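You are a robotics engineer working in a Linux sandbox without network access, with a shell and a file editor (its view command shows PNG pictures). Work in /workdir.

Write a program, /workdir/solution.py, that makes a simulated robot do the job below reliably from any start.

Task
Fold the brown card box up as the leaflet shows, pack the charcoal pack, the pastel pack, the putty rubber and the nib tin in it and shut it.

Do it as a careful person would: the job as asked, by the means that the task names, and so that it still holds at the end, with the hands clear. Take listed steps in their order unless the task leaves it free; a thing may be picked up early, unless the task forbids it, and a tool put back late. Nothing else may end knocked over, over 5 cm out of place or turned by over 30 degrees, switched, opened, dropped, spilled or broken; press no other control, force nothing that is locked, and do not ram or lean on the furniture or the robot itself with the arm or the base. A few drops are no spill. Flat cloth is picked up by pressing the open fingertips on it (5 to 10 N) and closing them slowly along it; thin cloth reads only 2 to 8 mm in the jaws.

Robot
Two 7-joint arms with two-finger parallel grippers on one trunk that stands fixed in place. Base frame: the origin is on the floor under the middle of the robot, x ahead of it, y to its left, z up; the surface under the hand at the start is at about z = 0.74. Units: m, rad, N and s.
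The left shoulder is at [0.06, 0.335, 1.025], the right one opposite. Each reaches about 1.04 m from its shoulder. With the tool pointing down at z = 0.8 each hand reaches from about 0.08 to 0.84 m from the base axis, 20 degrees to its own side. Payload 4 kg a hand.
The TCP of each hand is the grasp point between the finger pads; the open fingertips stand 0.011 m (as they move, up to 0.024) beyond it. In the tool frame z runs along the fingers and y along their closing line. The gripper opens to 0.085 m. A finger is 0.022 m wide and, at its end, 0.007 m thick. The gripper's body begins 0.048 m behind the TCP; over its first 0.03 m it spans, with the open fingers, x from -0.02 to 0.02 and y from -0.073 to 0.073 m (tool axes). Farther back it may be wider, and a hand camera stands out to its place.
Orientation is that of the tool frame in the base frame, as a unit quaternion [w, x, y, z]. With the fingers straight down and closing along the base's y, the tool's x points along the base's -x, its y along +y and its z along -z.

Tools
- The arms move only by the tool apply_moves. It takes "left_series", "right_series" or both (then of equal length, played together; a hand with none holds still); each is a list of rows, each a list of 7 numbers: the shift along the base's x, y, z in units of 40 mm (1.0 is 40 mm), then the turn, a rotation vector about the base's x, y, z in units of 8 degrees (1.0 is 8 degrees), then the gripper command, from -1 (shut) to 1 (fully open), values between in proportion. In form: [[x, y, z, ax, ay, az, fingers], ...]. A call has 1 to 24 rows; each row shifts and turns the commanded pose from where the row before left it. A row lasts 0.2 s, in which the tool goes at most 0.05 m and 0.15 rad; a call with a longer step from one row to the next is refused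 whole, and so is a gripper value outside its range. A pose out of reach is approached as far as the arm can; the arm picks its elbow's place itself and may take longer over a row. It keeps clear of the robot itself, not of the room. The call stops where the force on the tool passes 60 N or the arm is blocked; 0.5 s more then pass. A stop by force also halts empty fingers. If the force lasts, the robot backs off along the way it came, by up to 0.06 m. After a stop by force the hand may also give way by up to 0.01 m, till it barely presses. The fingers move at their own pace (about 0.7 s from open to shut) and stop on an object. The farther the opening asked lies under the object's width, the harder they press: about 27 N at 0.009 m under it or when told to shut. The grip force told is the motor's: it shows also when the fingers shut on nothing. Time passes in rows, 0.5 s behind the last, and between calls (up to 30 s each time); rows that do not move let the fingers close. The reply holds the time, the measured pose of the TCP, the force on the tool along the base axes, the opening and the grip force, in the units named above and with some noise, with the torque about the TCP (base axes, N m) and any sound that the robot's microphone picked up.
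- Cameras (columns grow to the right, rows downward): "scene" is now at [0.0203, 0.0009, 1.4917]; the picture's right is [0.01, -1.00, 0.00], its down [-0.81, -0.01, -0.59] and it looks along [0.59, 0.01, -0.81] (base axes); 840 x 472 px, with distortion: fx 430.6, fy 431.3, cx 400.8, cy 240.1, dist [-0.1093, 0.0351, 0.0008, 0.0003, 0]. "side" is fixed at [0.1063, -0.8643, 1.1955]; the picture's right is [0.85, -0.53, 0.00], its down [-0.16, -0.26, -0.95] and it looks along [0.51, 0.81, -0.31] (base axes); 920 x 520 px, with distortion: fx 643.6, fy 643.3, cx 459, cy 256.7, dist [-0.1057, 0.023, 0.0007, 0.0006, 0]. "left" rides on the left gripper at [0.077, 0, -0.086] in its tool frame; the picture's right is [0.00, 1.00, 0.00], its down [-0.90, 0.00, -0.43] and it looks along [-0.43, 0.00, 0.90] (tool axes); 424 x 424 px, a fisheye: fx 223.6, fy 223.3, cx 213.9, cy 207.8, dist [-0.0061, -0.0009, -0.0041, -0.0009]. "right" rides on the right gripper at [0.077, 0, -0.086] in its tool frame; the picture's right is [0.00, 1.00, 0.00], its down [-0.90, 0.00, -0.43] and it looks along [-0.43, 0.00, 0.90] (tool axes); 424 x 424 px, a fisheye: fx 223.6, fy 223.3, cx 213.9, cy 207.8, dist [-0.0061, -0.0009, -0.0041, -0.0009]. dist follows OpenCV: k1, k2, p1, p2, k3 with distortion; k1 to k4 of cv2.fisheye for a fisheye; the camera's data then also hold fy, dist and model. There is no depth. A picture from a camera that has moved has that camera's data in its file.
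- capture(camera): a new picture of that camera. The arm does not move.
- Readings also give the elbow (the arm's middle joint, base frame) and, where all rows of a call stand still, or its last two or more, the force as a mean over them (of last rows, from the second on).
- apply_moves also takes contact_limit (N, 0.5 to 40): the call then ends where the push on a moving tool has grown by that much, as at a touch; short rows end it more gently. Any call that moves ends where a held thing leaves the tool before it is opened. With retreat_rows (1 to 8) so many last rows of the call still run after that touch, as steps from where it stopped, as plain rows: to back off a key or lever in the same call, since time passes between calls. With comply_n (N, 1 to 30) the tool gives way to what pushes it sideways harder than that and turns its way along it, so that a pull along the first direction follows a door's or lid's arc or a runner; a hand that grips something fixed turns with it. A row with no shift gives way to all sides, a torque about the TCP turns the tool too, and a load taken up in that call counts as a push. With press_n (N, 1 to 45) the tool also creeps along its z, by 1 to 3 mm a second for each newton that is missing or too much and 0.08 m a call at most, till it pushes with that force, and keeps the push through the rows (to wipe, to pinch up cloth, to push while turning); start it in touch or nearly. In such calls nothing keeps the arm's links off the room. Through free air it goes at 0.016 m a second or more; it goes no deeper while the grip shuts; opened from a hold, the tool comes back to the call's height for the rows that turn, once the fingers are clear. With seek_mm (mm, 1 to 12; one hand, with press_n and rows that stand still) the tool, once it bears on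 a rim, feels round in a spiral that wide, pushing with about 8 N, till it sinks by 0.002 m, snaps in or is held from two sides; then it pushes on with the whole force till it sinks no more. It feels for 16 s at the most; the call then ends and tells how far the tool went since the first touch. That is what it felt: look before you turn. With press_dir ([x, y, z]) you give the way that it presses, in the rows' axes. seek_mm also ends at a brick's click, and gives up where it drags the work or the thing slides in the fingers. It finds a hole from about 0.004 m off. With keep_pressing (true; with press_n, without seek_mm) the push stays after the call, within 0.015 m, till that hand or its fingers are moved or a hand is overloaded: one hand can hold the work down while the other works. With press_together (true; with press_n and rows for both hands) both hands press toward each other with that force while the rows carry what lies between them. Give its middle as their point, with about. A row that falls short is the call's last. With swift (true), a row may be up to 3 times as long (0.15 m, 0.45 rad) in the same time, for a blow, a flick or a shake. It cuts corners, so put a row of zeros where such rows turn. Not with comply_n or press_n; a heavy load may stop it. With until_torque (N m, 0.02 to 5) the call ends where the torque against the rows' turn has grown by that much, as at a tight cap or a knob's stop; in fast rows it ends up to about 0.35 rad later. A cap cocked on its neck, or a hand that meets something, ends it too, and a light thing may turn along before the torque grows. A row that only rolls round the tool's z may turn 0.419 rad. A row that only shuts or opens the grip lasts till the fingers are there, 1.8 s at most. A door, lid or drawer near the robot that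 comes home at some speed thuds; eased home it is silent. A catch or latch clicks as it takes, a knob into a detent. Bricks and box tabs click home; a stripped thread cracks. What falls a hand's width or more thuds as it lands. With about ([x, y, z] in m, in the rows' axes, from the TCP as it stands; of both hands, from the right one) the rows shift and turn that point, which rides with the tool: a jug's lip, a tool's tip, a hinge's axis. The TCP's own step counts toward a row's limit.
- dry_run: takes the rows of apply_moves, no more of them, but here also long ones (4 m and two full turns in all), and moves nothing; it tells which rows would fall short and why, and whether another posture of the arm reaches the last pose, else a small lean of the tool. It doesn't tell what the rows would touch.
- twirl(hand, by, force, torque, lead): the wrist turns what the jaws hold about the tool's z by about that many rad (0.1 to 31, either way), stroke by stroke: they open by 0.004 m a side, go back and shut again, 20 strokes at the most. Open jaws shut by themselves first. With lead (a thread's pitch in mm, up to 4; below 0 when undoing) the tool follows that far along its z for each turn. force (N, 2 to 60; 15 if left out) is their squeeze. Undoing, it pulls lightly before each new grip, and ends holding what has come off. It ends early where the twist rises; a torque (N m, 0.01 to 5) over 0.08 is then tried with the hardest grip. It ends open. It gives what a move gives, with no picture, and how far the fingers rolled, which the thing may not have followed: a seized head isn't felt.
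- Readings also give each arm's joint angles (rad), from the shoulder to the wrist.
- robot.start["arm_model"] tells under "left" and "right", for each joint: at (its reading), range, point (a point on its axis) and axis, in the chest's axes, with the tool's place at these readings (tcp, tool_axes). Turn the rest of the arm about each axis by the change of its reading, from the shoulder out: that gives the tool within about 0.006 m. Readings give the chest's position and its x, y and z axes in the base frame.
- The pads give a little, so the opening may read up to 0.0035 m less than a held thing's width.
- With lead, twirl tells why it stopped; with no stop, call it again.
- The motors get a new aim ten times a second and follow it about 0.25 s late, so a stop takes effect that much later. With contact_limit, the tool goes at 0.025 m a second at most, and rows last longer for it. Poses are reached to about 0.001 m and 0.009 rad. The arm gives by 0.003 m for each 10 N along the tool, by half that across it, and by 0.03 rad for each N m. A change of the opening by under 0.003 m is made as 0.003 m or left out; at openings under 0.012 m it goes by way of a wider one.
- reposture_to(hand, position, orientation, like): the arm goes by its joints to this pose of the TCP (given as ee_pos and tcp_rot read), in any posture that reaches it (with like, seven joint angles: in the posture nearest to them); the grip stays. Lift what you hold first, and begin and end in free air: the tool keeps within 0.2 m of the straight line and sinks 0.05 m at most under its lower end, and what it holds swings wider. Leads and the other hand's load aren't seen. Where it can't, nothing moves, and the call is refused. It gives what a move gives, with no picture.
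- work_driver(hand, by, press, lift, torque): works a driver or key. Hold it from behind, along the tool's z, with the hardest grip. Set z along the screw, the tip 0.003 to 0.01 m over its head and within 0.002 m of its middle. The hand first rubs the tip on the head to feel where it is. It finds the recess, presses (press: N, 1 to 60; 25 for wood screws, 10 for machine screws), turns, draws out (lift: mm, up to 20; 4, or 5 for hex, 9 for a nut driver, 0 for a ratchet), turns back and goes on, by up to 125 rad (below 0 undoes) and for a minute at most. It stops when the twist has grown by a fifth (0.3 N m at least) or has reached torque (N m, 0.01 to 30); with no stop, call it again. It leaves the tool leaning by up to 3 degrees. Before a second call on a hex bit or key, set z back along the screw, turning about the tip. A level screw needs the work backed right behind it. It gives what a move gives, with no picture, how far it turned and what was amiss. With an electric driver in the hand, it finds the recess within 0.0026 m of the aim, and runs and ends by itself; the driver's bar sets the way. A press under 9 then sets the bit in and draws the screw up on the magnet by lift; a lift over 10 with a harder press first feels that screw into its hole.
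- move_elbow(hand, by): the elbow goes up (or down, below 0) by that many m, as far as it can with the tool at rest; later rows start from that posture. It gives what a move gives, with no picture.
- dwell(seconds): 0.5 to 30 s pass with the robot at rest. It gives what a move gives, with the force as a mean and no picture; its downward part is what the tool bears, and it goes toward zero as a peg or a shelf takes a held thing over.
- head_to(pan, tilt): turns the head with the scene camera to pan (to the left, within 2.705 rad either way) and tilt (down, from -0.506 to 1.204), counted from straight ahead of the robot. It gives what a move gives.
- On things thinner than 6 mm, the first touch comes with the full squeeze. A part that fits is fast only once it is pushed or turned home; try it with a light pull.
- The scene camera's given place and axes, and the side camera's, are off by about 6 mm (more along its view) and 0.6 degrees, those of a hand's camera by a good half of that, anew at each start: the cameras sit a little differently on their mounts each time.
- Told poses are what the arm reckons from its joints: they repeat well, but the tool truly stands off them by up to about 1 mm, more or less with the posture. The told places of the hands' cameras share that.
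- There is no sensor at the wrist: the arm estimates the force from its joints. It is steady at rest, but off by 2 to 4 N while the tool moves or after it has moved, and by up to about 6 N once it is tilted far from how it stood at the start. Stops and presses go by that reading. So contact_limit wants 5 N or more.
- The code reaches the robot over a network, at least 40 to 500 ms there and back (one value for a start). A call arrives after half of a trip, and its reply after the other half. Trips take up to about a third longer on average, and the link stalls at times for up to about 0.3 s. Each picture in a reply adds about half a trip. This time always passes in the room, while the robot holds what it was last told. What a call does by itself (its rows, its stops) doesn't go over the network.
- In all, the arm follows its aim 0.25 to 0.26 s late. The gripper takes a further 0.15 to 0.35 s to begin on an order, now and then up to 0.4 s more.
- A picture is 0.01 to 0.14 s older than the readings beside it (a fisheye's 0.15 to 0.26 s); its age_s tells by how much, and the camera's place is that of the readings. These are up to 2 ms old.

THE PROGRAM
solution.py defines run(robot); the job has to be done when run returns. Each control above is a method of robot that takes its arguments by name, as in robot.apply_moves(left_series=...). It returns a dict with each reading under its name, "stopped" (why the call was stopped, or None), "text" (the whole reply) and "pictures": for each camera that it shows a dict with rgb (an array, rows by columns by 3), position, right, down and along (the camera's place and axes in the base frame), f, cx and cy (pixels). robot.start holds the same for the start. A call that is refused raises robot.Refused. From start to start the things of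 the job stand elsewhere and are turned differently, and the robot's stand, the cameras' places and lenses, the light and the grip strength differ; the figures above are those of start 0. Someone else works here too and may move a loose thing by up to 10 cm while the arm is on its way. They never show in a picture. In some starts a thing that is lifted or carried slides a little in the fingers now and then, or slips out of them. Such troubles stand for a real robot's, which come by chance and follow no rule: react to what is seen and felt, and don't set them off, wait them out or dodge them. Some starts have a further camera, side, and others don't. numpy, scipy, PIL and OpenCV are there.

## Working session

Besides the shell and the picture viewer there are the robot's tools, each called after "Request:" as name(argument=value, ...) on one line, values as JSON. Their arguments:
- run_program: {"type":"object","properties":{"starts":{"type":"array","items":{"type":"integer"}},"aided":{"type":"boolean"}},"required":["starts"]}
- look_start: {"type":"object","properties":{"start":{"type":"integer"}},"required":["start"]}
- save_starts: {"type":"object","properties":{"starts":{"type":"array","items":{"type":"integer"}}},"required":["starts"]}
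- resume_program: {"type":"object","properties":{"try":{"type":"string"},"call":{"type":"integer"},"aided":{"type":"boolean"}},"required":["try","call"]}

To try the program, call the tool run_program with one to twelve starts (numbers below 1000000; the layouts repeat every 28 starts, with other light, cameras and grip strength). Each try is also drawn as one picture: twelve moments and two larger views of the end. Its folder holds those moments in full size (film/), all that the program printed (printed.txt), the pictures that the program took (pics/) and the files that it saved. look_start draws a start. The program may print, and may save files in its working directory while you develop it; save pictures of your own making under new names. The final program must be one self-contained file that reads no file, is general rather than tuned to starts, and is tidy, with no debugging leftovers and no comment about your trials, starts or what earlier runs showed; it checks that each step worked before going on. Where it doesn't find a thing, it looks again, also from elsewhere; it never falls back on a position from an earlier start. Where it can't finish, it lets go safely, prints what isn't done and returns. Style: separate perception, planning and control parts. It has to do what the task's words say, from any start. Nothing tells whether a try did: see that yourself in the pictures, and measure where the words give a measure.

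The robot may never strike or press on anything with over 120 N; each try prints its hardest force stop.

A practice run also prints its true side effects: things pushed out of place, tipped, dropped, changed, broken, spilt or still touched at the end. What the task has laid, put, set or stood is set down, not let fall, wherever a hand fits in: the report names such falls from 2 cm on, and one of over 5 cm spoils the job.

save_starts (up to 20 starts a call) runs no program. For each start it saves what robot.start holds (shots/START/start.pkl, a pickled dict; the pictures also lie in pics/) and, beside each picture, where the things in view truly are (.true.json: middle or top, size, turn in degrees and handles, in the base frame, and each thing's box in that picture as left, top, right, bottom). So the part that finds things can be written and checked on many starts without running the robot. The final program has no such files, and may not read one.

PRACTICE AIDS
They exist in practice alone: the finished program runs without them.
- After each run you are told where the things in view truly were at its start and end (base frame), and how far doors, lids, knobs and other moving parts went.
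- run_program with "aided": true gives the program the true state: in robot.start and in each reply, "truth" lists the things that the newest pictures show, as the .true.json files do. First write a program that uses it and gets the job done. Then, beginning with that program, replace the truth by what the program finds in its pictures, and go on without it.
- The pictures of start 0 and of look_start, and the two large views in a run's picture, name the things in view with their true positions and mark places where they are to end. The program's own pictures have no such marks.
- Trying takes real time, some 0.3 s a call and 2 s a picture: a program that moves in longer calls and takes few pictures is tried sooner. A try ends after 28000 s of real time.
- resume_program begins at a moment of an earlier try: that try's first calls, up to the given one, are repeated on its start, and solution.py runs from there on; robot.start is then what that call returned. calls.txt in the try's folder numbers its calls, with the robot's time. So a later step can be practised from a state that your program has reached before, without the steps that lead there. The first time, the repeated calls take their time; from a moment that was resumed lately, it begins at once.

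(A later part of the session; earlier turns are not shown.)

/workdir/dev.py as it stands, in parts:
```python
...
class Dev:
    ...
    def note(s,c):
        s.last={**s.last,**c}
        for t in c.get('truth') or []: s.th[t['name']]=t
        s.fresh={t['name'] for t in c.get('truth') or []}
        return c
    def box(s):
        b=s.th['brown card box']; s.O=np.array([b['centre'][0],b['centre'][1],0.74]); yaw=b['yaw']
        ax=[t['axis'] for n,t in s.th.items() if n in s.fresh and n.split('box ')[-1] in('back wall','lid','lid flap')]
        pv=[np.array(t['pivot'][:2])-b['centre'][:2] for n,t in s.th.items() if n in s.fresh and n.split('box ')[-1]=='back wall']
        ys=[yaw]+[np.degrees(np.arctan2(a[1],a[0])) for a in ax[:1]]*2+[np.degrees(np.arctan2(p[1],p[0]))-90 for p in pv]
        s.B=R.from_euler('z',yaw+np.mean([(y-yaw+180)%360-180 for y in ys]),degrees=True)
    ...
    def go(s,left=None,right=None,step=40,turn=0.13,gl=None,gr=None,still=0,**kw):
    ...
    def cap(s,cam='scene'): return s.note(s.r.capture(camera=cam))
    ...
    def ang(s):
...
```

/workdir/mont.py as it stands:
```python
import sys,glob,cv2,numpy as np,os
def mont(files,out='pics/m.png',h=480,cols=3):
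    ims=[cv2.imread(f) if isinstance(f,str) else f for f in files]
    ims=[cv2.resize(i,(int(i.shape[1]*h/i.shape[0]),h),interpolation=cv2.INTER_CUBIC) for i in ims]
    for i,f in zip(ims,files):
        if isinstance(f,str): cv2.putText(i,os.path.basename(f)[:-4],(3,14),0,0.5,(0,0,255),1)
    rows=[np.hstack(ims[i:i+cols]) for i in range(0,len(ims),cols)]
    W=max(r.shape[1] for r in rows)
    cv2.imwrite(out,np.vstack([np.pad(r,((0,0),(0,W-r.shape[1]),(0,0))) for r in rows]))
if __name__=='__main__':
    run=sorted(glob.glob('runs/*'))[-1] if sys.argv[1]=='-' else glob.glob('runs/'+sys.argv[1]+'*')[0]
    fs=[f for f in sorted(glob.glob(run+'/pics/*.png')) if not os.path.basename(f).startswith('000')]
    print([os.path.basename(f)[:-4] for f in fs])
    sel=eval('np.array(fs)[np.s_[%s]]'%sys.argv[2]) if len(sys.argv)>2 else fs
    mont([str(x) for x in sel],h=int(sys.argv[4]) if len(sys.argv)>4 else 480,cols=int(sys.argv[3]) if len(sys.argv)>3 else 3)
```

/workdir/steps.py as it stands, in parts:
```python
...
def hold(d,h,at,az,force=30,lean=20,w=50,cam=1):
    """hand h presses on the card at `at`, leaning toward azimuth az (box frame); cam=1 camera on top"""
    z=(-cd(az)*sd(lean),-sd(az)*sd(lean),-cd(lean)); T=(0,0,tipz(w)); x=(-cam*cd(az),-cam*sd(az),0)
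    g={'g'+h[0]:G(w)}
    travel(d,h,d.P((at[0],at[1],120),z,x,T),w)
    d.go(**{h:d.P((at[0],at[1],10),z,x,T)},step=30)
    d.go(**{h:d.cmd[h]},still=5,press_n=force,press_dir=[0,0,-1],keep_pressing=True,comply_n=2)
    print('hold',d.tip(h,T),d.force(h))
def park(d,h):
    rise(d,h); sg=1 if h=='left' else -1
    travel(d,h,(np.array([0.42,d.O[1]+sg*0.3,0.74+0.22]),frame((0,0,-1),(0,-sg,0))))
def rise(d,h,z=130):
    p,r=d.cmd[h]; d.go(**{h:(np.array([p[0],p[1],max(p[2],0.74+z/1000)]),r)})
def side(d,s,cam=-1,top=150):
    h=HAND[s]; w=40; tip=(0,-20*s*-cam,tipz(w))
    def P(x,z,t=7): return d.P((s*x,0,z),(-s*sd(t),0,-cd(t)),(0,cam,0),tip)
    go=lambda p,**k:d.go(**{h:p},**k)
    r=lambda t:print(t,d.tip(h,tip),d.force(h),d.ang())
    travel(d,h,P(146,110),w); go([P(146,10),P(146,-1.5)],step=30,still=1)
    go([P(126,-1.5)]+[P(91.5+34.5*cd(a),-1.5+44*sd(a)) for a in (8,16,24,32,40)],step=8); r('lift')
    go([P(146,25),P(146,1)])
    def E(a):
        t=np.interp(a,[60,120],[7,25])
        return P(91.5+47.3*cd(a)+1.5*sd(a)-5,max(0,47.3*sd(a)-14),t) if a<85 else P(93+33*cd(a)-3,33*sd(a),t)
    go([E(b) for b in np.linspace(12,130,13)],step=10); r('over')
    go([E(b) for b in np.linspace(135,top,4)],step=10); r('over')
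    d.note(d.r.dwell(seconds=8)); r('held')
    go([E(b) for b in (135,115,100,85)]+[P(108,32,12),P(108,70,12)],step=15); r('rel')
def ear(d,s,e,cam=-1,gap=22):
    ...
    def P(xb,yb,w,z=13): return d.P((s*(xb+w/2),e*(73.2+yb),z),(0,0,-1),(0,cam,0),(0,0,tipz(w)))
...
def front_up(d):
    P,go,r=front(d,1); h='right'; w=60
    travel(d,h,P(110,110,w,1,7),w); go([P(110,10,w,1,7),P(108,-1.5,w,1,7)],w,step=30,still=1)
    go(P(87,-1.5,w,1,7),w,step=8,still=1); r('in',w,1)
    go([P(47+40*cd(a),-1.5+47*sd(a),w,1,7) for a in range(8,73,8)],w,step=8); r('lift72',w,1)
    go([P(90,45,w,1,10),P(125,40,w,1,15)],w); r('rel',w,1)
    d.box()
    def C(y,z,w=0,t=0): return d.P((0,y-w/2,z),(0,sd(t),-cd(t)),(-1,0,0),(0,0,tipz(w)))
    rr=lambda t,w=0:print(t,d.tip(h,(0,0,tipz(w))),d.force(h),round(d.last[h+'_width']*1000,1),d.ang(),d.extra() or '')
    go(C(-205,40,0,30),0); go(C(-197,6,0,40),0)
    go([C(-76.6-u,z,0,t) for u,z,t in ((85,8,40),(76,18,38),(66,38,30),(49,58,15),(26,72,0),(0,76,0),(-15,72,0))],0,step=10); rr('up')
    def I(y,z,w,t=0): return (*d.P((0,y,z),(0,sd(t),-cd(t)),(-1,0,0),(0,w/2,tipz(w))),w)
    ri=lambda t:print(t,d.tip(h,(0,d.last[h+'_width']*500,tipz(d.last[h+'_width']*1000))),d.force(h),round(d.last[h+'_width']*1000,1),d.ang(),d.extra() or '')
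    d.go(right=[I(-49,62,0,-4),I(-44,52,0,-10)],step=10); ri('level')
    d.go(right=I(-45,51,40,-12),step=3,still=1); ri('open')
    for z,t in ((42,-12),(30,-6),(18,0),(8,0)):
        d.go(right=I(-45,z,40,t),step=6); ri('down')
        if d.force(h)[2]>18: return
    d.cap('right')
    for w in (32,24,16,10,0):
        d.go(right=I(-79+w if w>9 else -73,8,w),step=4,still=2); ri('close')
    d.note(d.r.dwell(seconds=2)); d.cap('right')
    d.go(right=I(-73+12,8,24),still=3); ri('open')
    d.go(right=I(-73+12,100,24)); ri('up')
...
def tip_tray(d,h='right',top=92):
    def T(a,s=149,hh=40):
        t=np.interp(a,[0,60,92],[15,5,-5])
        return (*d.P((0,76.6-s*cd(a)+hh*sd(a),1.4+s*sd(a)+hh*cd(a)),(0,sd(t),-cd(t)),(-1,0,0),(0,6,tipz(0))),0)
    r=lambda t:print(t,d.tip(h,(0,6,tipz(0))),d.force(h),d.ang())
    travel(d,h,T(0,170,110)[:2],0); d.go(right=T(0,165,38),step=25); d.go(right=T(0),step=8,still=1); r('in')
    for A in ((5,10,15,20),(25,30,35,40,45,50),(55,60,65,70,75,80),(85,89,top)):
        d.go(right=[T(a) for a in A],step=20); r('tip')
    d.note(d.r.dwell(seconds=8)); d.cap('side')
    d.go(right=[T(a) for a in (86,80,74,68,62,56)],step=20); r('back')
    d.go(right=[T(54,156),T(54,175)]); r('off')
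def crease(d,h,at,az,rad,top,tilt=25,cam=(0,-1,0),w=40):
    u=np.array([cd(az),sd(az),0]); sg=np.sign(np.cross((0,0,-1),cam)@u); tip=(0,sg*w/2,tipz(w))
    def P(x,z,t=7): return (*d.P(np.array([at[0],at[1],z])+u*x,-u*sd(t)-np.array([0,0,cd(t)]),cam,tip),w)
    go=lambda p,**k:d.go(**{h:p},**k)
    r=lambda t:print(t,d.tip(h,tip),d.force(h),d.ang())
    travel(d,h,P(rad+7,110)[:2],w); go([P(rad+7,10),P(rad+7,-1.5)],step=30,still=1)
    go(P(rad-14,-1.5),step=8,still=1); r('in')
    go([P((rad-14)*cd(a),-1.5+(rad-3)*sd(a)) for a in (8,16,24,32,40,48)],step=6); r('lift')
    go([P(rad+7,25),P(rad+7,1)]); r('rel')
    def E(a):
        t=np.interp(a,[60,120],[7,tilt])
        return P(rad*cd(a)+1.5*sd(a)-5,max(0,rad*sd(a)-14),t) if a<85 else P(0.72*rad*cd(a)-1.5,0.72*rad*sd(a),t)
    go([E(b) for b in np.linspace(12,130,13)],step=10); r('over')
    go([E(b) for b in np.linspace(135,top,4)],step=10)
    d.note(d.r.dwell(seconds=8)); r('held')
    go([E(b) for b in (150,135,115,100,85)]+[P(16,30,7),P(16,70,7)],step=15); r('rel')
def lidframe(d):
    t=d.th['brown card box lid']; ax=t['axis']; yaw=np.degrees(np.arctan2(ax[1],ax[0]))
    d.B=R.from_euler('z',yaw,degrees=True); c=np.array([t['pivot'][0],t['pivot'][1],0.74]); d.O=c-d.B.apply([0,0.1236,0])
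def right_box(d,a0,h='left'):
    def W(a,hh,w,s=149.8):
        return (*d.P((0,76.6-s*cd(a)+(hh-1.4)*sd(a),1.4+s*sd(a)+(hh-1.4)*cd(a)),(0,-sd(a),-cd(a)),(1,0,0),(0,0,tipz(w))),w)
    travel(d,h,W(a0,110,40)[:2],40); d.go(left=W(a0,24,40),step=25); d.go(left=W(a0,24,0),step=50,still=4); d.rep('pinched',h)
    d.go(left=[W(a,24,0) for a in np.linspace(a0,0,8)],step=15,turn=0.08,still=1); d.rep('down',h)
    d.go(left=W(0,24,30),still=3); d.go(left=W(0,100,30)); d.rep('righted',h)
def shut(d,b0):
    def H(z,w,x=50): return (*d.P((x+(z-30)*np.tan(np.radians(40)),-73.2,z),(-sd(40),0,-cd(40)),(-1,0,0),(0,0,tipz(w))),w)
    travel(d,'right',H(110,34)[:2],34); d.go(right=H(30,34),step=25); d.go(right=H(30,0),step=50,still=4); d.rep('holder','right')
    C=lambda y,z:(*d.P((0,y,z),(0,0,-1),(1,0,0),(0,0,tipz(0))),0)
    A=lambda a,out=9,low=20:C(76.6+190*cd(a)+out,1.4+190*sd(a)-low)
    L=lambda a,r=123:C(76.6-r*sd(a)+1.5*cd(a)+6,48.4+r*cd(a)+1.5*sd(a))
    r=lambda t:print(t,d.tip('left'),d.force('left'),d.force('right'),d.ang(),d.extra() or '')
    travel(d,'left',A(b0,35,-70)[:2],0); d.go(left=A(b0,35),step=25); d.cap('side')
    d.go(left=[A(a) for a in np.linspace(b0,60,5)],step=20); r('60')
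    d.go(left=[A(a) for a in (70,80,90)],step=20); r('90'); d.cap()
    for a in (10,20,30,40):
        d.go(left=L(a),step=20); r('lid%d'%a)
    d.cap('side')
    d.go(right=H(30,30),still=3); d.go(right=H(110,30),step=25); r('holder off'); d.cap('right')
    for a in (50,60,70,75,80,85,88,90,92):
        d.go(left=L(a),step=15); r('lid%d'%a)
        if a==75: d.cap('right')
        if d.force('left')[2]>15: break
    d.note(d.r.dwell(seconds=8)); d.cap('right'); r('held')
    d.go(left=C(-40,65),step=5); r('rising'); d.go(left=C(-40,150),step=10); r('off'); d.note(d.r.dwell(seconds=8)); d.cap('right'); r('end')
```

Request:
resume_program(try="026_start15", call=242, aided=true)

```text
start 15: the program ran to its end; ended at 612 s after 45 calls; force stops 0; side effects: none; picture: runs/027_start15/film.png
truly, at the start (base frame, m): brown card box middle [0.51, 0.106, 0.741], turned -96.0 degrees; charcoal pack middle [0.438, -0.133, 0.757], turned 32.0 degrees; brown card box inside top [0.512, 0.106, 0.743], turned -96.0 degrees; pastel pack middle [0.471, -0.195, 0.757], turned 29.0 degrees; putty rubber middle [0.503, -0.256, 0.756], turned 27.0 degrees; nib tin middle [0.536, -0.318, 0.757], turned 28.0 degrees; brown card box back wall middle [0.61, 0.096, 0.741], turned to -0.0 degrees (shut 90.0, open 0.0); goods board middle [0.488, -0.228, 0.744], turned 28.0 degrees; brown card box right side middle [0.498, -0.008, 0.741], turned to 0.0 degrees (shut 90.0, open 0.0); brown card box left side middle [0.522, 0.221, 0.741], turned to 0.0 degrees (shut 90.0, open 0.0); brown card box front wall middle [0.41, 0.117, 0.741], turned to -0.0 degrees (shut 90.0, open 0.0); brown card box right back ear middle [0.597, -0.018, 0.741], turned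 to 0.0 degrees (shut 90.0, open 0.0); brown card box left back ear middle [0.621, 0.21, 0.741], turned to 0.0 degrees (shut 90.0, open 0.0); brown card box wall top middle [0.384, 0.119, 0.741], turned to -0.0 degrees (shut 90.0, open 0.0); brown card box right front ear middle [0.396, 0.003, 0.741], turned to -0.0 degrees (shut 90.0, open 0.0); brown card box lid middle [0.704, 0.086, 0.741], turned to 0.0 degrees (shut 90.0, open 0.0)
truly, at the end (base frame, m): brown card box middle [0.389, 0.208, 0.742], turned -90.0 degrees; charcoal pack middle [0.438, -0.133, 0.757], turned 32.0 degrees; brown card box inside top [0.391, 0.208, 0.743], turned -90.0 degrees; pastel pack middle [0.471, -0.195, 0.757], turned 29.0 degrees; putty rubber middle [0.503, -0.256, 0.756], turned 27.0 degrees; nib tin middle [0.536, -0.318, 0.757], turned 28.0 degrees; brown card box lid flap middle [0.44, 0.209, 0.908], turned to 99.6 degrees (shut 90.0, open 0.0); brown card box right side middle [0.389, 0.117, 0.765], turned to 89.5 degrees (shut 90.0, open 0.0); brown card box wall top middle [0.315, 0.208, 0.789], turned to 77.0 degrees (shut 90.0, open 0.0); brown card box lid middle [0.476, 0.209, 0.847], turned to 54.6 degrees (shut 90.0, open 0.0); brown card box right lid wing middle [0.459, 0.122, 0.845], turned to 88.9 degrees (shut 90.0, open 0.0); brown card box left lid wing middle [0.457, 0.296, 0.845], turned to 89.5 degrees (shut 90.0, open 0.0); brown card box inner wall middle [0.319, 0.208, 0.767], turned to 101.9 degrees (shut 90.0, open 0.0); brown card box front wall middle [0.312, 0.208, 0.765], turned to 89.6 degrees (shut 90.0, open 0.0); brown card box left side middle [0.388, 0.3, 0.765], turned to 89.5 degrees (shut 90.0, open 0.0); brown card box right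 back ear middle [0.463, 0.144, 0.765], turned to 88.7 degrees (shut 90.0, open 0.0)
truly, parts that move: brown card box back wall turns from 90 (shut) to 0 (open) degrees: -0 at the start, -0 to 90.6 on the way, 87.8 at the end; brown card box right side turns from 90 (shut) to 0 (open) degrees: 0 at the start, 0 to 89.5 on the way, 89.5 at the end; brown card box left side turns from 90 (shut) to 0 (open) degrees: 0 at the start, 0 to 89.5 on the way, 89.5 at the end; brown card box front wall turns from 90 (shut) to 0 (open) degrees: -0 at the start, -0 to 90.4 on the way, 89.6 at the end; brown card box right back ear turns from 90 (shut) to 0 (open) degrees: 0 at the start, 0 to 92 on the way, 88.7 at the end; brown card box left back ear turns from 90 (shut) to 0 (open) degrees: 0 at the start, 0 to 92.3 on the way, 92.3 at the end; brown card box wall top turns from 90 (shut) to 0 (open) degrees: -0 at the start, -0 to 79.3 on the way, 77 at the end; brown card box right front ear turns from 90 (shut) to 0 (open) degrees: -0 at the start, -0 to 89.9 on the way, 89.6 at the end
pinched t546 l [ -0.3 -38.6  99.3] F[ 0.1 -0.5  0.7] w9.6 RS=89 LS=89 RFE=90 RBE=92 LBE=92 WT=79 IW=101 FW=90 BW=32 box[ 0 12 42] -90 tilt32 
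down t549 l [ -0.  -73.6  23.4] F[ 0.1 -0.   0.8] w9.6  box[1 1 2] -90 
righted t552 l [  0.3 -73.9  99.4] F[ 0.4 -0.9 -1.4] w30.4 WT=78 box[ 1 -1  1] -90 
RS=89 LS=89 RFE=90 RBE=92 LBE=92 WT=78 RLW=89 LLW=90 box[0 0 1] -90
holder t565 r [ 49.6 -73.4  29.7] F[-0.4  0.2 -0.5] w9.6 IW=102 FW=90 BW=33 box[0 0 2] -90 
60 [ -0.9 180.4 145.6] [-0.3  0.6 -0.5] [-0.5  0.  -0.4] LID=3 LF=100 box[0 0 2] -90 
90 [ -0.5  86.  170.8] [-1.   1.9  0.1] [-0.7  0.1 -0.7] LID=7 box[0 0 2] -90 
lid10 [ -0.2  62.5 169.8] [-0.2  0.9 -1.2] [-1.1  0.3 -0.5] LID=10 box[0 0 3] -90 tilt1 
lid20 [ -0.   42.3 163.8] [-0.2  2.3  0.5] [-0.8 -0.1 -0.7] LID=20 box[0 0 2] -90 tilt1 
lid30 [  0.2  22.5 155.2] [-0.5  1.1 -0.1] [-1.2 -0.3 -0.7] LID=29 box[0 0 3] -90 tilt1 
lid40 [  0.2   4.5 143.4] [0.  1.1 1.1] [-1.1 -0.7 -0.7] LID=39 box[0 0 3] -90 tilt1 
holder off [  0.2   4.7 143.5] [-0.2  0.9  1.7] [-1.2  0.5 -1.3] WT=77 BW=91 LID=37 box[ 0 -5  1] -89 
lid50 [  0.  -10.9 128.9] [-0.7  1.7  1.3] [-1.2  0.3 -1.2] LID=47 box[ 0 -7  2] -89 
lid60 [ -0.1 -23.2 110.9] [0.  1.3 0.7] [-1.1  0.2 -1.1] LID=57 box[ 0 -8  1] -89 
lid70 [  0.2 -33.1  91. ] [-0.2  0.9  1.6] [-1.2  0.4 -1.2] LID=68 box[ 0 -9  1] -89 
lid75 [ -0.7 -35.9  81.6] [-0.3  0.3  2. ] [-1.2  0.4 -1.2] LID=73 box[  0 -10   1] -90 
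lid80 [ -0.  -38.1  71.2] [-1.4 -0.2  0. ] [-1.1  0.4 -1.2] LID=78 box[  0 -10   1] -90 
lid85 [  0.6 -40.5  60.5] [-0.4  0.   0.6] [-0.7  0.4 -1. ] LID=84 box[  1 -11   1] -90 
lid88 [ -0.  -40.7  54.1] [-1.  -0.2  1.3] [-0.7  0.4 -1.1] LID=87 box[  1 -11   1] -90 
lid90 [  0.2 -40.5  49.7] [-0.1 -0.5  2. ] [-0.8  0.5 -1.1] LID=90 box[  1 -11   1] -90 
lid92 [  0.3 -40.7  46.2] [ 0.2 -1.   2.5] [-0.9  0.4 -1.1] LID=92 box[  1 -11   1] -90 
held [  0.2 -40.5  45.3] [ 0.5 -0.7  1.8] [-0.8  0.4 -1.1]  box[  1 -11   1] -90 
rising [  0.4 -40.2  65.1] [-0.1 -1.6  0.7] [-0.8  0.3 -1.1] BW=88 LID=84 box[  1 -11   1] -90 
off [ -0.2 -40.4 148.9] [-1.   0.9 -0.5] [-0.8  0.3 -1.1] RBE=89 LID=55 box[  1 -11   2] -90 
end [ -0.1 -40.4 148.8] [-1.1  1.1 -0.4] [-0.9  0.3 -1.2]  box[  1 -11   2] -90
```

```bash
cd /workdir; python3 mont.py - 1: 4 400
```

```text
['291_side', '301_scene', '309_side', '312_scene', '317_side', '320_right', '325_right', '332_right', '337_right']
```

View /workdir/pics/m.png

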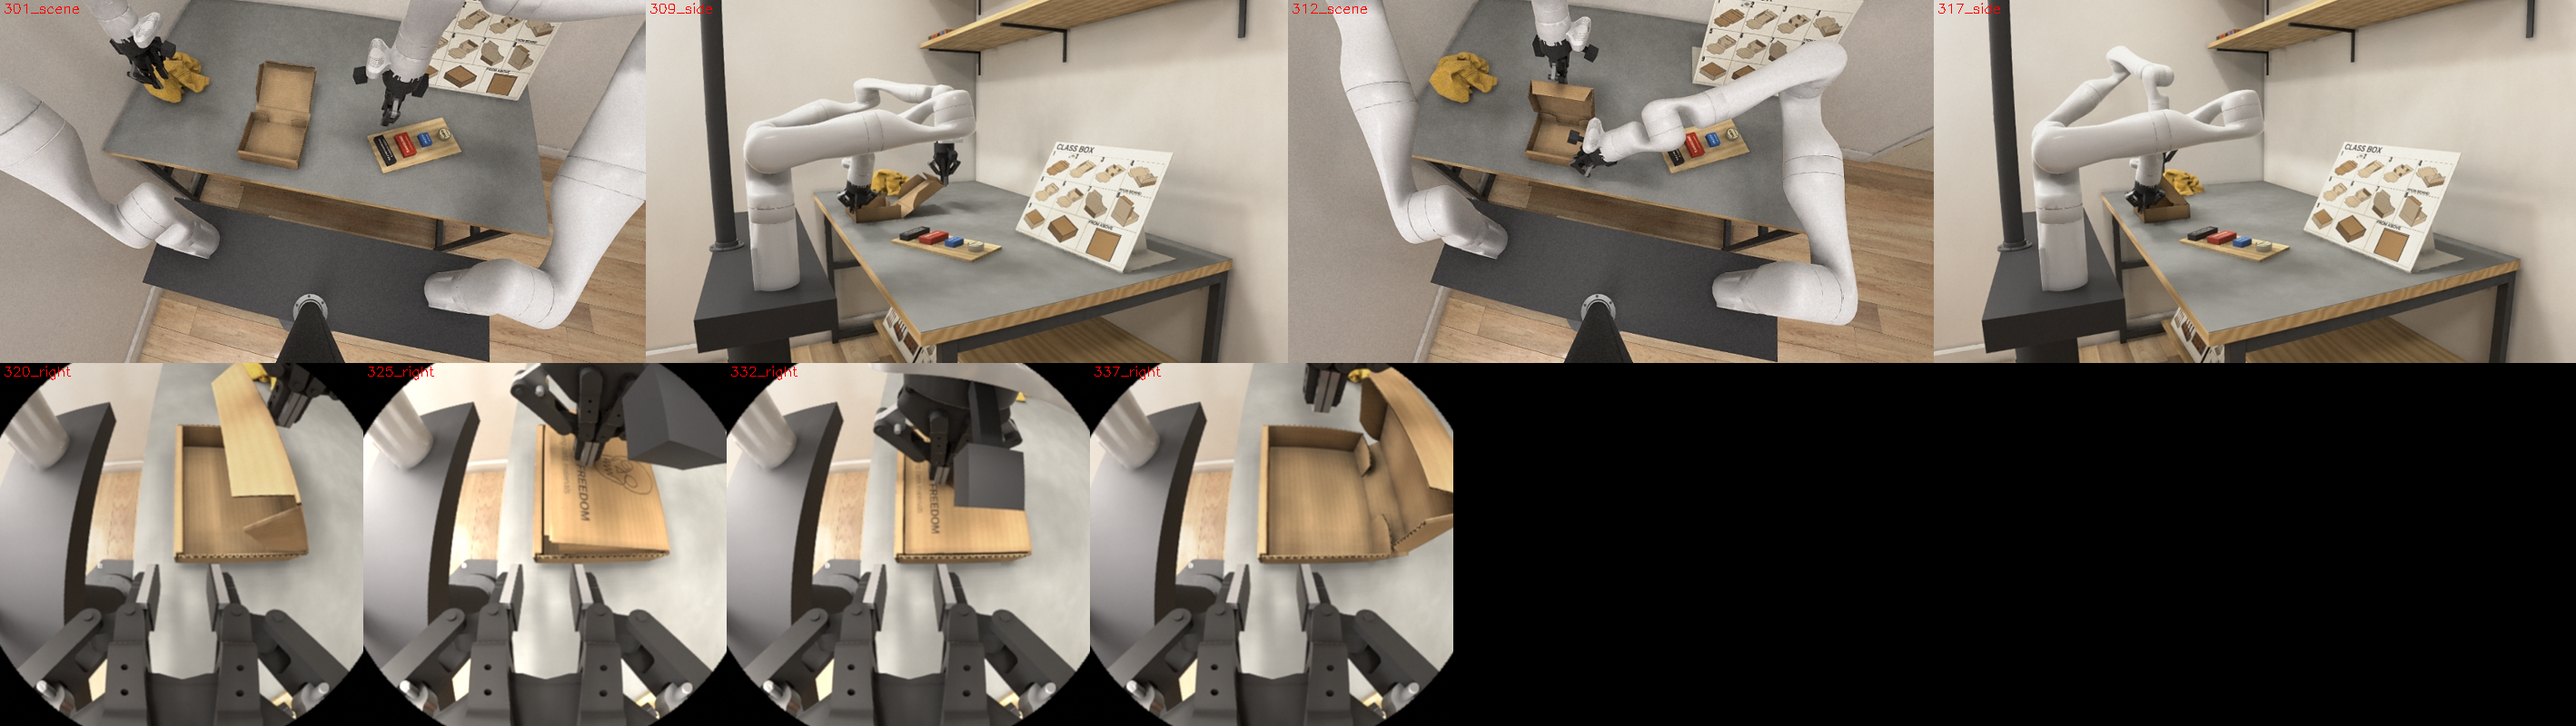

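```bash
cd /workdir
python3 - <<'EOF'
s=open('steps.py').read()
s=s.replace("""    go([E(b) for b in np.linspace(12,130,13)],step=10); r('over')
    go([E(b) for b in np.linspace(135,top,4)],step=10)
    d.note(d.r.dwell(seconds=8)); r('held')
    go([E(b) for b in (150,135,115,100,85)]+""","""    go([E(b) for b in np.linspace(12,top,15)],step=10)
    d.note(d.r.dwell(seconds=8)); r('held')
    go([E(b) for b in np.arange(top-15,top*0.55,-15)]+""")
s=s.replace("[P(16,30,7),P(16,70,7)]","[P(26,26,7),P(26,70,7)]")
s=s.replace("""d.note(d.r.dwell(seconds=8)); d.cap('right'); r('end')""","""d.cap('right')
    for i in range(3): d.note(d.r.dwell(seconds=20)); print(d.th['brown card box lid']['now'],d.th['brown card box back wall']['now'])""")
s=s.replace("d.go(left=A(b0,35),step=25); d.cap('side')","d.go(left=A(b0,35),step=25)").replace("""    d.cap('side')
    d.go(right=H(30,30)""","""    d.go(right=H(30,30)""")
open('steps.py','w').write(s)
EOF
cat > exp.py <<'EOF'
def run(robot):
    d=Dev(robot); d.cap(); d.ang(); lidframe(d)
    park(d,'left')
    hold(d,'right',(10,160),-45,lean=30,w=50,force=36)
    crease(d,'left',(-10,266.5),90,37.5,165,tilt=8,cam=(-1,0,0))
    rise(d,'right'); park(d,'left')
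    hold(d,'right',(30,195),0,lean=30,w=60,force=36)
    crease(d,'left',(-87,200),180,39,112)
    rise(d,'left'); park(d,'right')
    hold(d,'left',(-10,195),180,lean=25,w=60,force=36)
    crease(d,'right',(87,200),0,39,126)
    park(d,'right'); park(d,'left')
    right_box(d,32); park(d,'left'); d.cap(); d.box(); d.shown={}; print(d.ang())
    shut(d,33)
EOF
cat dev.py kin.py steps.py exp.py > solution.py
```

```text
(no output)
```

Request:
resume_program(try="025_start15", call=183, aided=true)

```text
start 15: the program ran to its end; ended at 658 s after 99 calls; force stops 0; side effects: class box is still touched; class box lid is still touched; picture: runs/028_start15/film.png
truly, at the start (base frame, m): brown card box middle [0.51, 0.106, 0.741], turned -96.0 degrees; charcoal pack middle [0.438, -0.133, 0.757], turned 32.0 degrees; brown card box inside top [0.512, 0.106, 0.743], turned -96.0 degrees; pastel pack middle [0.471, -0.195, 0.757], turned 29.0 degrees; putty rubber middle [0.503, -0.256, 0.756], turned 27.0 degrees; nib tin middle [0.536, -0.318, 0.757], turned 28.0 degrees; brown card box back wall middle [0.61, 0.096, 0.741], turned to -0.0 degrees (shut 90.0, open 0.0); goods board middle [0.488, -0.228, 0.744], turned 28.0 degrees; brown card box right side middle [0.498, -0.008, 0.741], turned to 0.0 degrees (shut 90.0, open 0.0); brown card box left side middle [0.522, 0.221, 0.741], turned to 0.0 degrees (shut 90.0, open 0.0); brown card box front wall middle [0.41, 0.117, 0.741], turned to -0.0 degrees (shut 90.0, open 0.0); brown card box right back ear middle [0.597, -0.018, 0.741], turned to 0.0 degrees (shut 90.0, open 0.0); brown card box left back ear middle [0.621, 0.21, 0.741], turned to 0.0 degrees (shut 90.0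, open 0.0); brown card box wall top middle [0.384, 0.119, 0.741], turned to -0.0 degrees (shut 90.0, open 0.0); brown card box right front ear middle [0.396, 0.003, 0.741], turned to -0.0 degrees (shut 90.0, open 0.0); brown card box lid middle [0.704, 0.086, 0.741], turned to 0.0 degrees (shut 90.0, open 0.0)
truly, at the end (base frame, m): brown card box middle [0.188, 0.203, 0.741], turned -88.0 degrees; charcoal pack middle [0.438, -0.133, 0.757], turned 32.0 degrees; brown card box inside top [0.189, 0.203, 0.743], turned -88.0 degrees; pastel pack middle [0.471, -0.195, 0.757], turned 29.0 degrees; putty rubber middle [0.503, -0.256, 0.756], turned 27.0 degrees; nib tin middle [0.536, -0.318, 0.757], turned 28.0 degrees; brown card box lid flap middle [0.327, 0.208, 0.915], turned to 99.3 degrees (shut 90.0, open 0.0); brown card box right lid wing middle [0.309, 0.112, 0.853], turned to 63.3 degrees (shut 90.0, open 0.0); brown card box lid middle [0.32, 0.207, 0.844], turned to 18.5 degrees (shut 90.0, open 0.0); brown card box left lid wing middle [0.303, 0.302, 0.853], turned to 61.9 degrees (shut 90.0, open 0.0); brown card box right back ear middle [0.262, 0.14, 0.766], turned to 93.0 degrees (shut 90.0, open 0.0); brown card box back wall middle [0.279, 0.206, 0.76], turned to 50.3 degrees (shut 90.0, open 0.0); brown card box right side middle [0.191, 0.111, 0.765], turned to 88.5 degrees (shut 90.0, open 0.0); brown card box left back ear middle [0.257, 0.271, 0.766], turned to 93.3 degrees (shut 90.0, open 0.0); brown card box left side middle [0.185, 0.295, 0.765], turned to 88.5 degrees (shut 90.0, open 0.0); brown card box wall top middle [0.114, 0.2, 0.789], turned to 77.2 degrees (shut 90.0, open 0.0)
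truly, parts that move: brown card box back wall turns from 90 (shut) to 0 (open) degrees: -0 at the start, -0 to 90.6 on the way, 50.3 at the end; brown card box right side turns from 90 (shut) to 0 (open) degrees: 0 at the start, 0 to 88.9 on the way, 88.5 at the end; brown card box left side turns from 90 (shut) to 0 (open) degrees: 0 at the start, 0 to 88.9 on the way, 88.5 at the end; brown card box front wall turns from 90 (shut) to 0 (open) degrees: -0 at the start, -0 to 90.3 on the way, 89.5 at the end; brown card box right back ear turns from 90 (shut) to 0 (open) degrees: 0 at the start, 0 to 94.4 on the way, 93 at the end; brown card box left back ear turns from 90 (shut) to 0 (open) degrees: 0 at the start, 0 to 94.5 on the way, 93.3 at the end; brown card box wall top turns from 90 (shut) to 0 (open) degrees: -0 at the start, -0 to 79.4 on the way, 77.2 at the end; brown card box right front ear turns from 90 (shut) to 0 (open) degrees: -0 at the start, -0 to 89.8 on the way, 89.6 at the end
7 box[ 1 12 43] -90 tilt32
held [ 72.2 200.8  23. ] [ 3.9 -0.2  0. ] RLW=125 box[ 1 12 43] -90 tilt32
rel [112.7 199.7  69.4] [-0.3  0.4 -1.2] RLW=73 RFE=90 box[ 1 12 43] -90 tilt32
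  STOP stopped in row 2 (left hand): the held thing left the tool; the commanded pose is now the measured one
pinched t539 l [ -0.3 -38.8  99.4] F[ 0.2  0.8 -0.5] w9.6 IW=101 FW=90 box[ 1 13 42] -90 tilt32 
down t541 l [ -0.  -73.5  23.7] F[-1.2  1.   0.1] w9.6  box[2 0 2] -90 
righted t544 l [  0.3 -73.5  99.1] F[-0.7  0.  -1.1] w30.4 WT=78 box[1 0 1] -90 
LBE=92 RBE=92 LLW=64 RLW=73 LS=89 RS=89 WT=78 RFE=90 box[0 0 1] -90
holder t558 r [ 49.6 -73.3  29.9] F[ 0.   0.5 -0.7] w9.6 BW=33 IW=102 FW=90 box[1 0 2] -90 
60 [ -0.3 180.5 145.4] [0.3 1.2 1.1] [-0.9 -0.1 -1.1] LID=3 LF=99 box[1 0 2] -90 
90 [ -0.   86.  171.3] [-0.1  1.3  0.2] [-0.9 -0.3  0.5] LID=7 box[1 0 2] -90 
lid10 [ -0.5  62.8 170.1] [0.1 2.1 0.1] [-0.8 -0.6 -0.6] LID=10 box[0 0 3] -90 tilt1 
lid20 [  0.1  41.7 164.1] [-0.2  2.   1.8] [-0.4 -0.7 -0.2] LID=20 box[1 0 3] -90 tilt1 
lid30 [ -0.   22.3 155.5] [0.4 2.4 1.4] [-0.9 -0.5  0.1] LID=29 box[0 0 3] -90 tilt1 
lid40 [ -0.8   8.9 148.3] [-3.7  8.9 12.2] [ 1.5 -2.8 -1.4] LID=35 RLW=70 box[ 0 -2  3] -89 tilt1 
holder off [ -0.1   5.2 143.7] [-2.   0.9  2.1] [-1.1  0.5 -2.7] LID=34 BW=91 RLW=67 WT=77 box[ -2 -16   1] -81 
lid50 [  0.3 -10.2 129.4] [-0.6  1.7  2.2] [-1.2  0.5 -2.8] LID=42 box[ -3 -19   1] -81 
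lid60 [ -0.3 -23.7 110.8] [-0.3 -0.4  1. ] [-0.8  0.4 -2. ] LID=25 BW=71 LBE=94 RBE=94 LLW=62 RLW=63 box[   4 -159    2] -85 
lid70 [  0.1 -33.1  92.1] [ 0.4  1.5 -0.5] [-1.   0.5 -2.2] BW=64 LBE=93 RBE=93 box[   6 -194    1] -85 
lid75 [ -0.3 -36.7  81.7] [-0.2  1.4  1. ] [-0.9  0.5 -2.2] BW=66 box[   7 -194    1] -85 
lid80 [  0.3 -38.2  70.8] [-0.7  1.8  0.5] [-0.9  0.4 -2.2]  box[   7 -195    2] -85 
lid85 [  0.1 -40.6  60. ] [-0.7  1.2 -0.1] [-0.9  0.5 -2.2] BW=68 box[   6 -196    2] -85 
lid88 [ -0.2 -40.7  54.2] [-0.4  2.   0.7] [-0.9  0.5 -2.2] LID=24 box[   7 -197    2] -85 
lid90 [  0.1 -40.2  49.8] [0.  0.5 1.9] [-1.   0.4 -2.2]  box[   7 -198    1] -85 
lid92 [  0.3 -40.2  45.5] [0.  0.8 2. ] [-0.9  0.4 -2.2] BW=66 box[   7 -199    1] -86 
held [  0.  -40.   45.6] [0.1 1.  1.9] [-0.9  0.5 -2.1] LID=22 BW=62 box[   7 -210    1] -88 
rising [ -0.3 -40.3  64.8] [-0.5  0.4 -2. ] [-0.9  0.5 -2.1]  box[   7 -212    2] -88 tilt1 
off [  0.1 -39.9 149.7] [ 0.5 -0.4 -0.6] [-0.8  0.4 -2.2] LID=18 BW=50 box[   7 -212    1] -88 
18.5 50.3
18.5 50.3
18.5 50.3
```

```bash
cd /workdir; ls; wc -l *.py; ls runs | tail -5
```

```text
cam.py
dev.py
exp.py
kin.py
mont.py
pics
runs
shots
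show_truth.py
solution.py
start0
steps.py
topall.py
   23 cam.py
   90 dev.py
   14 exp.py
   30 kin.py
   15 mont.py
   12 show_truth.py
  274 solution.py
  140 steps.py
   12 topall.py
  610 total
024_start15
025_start15
026_start15
027_start15
028_start15
```

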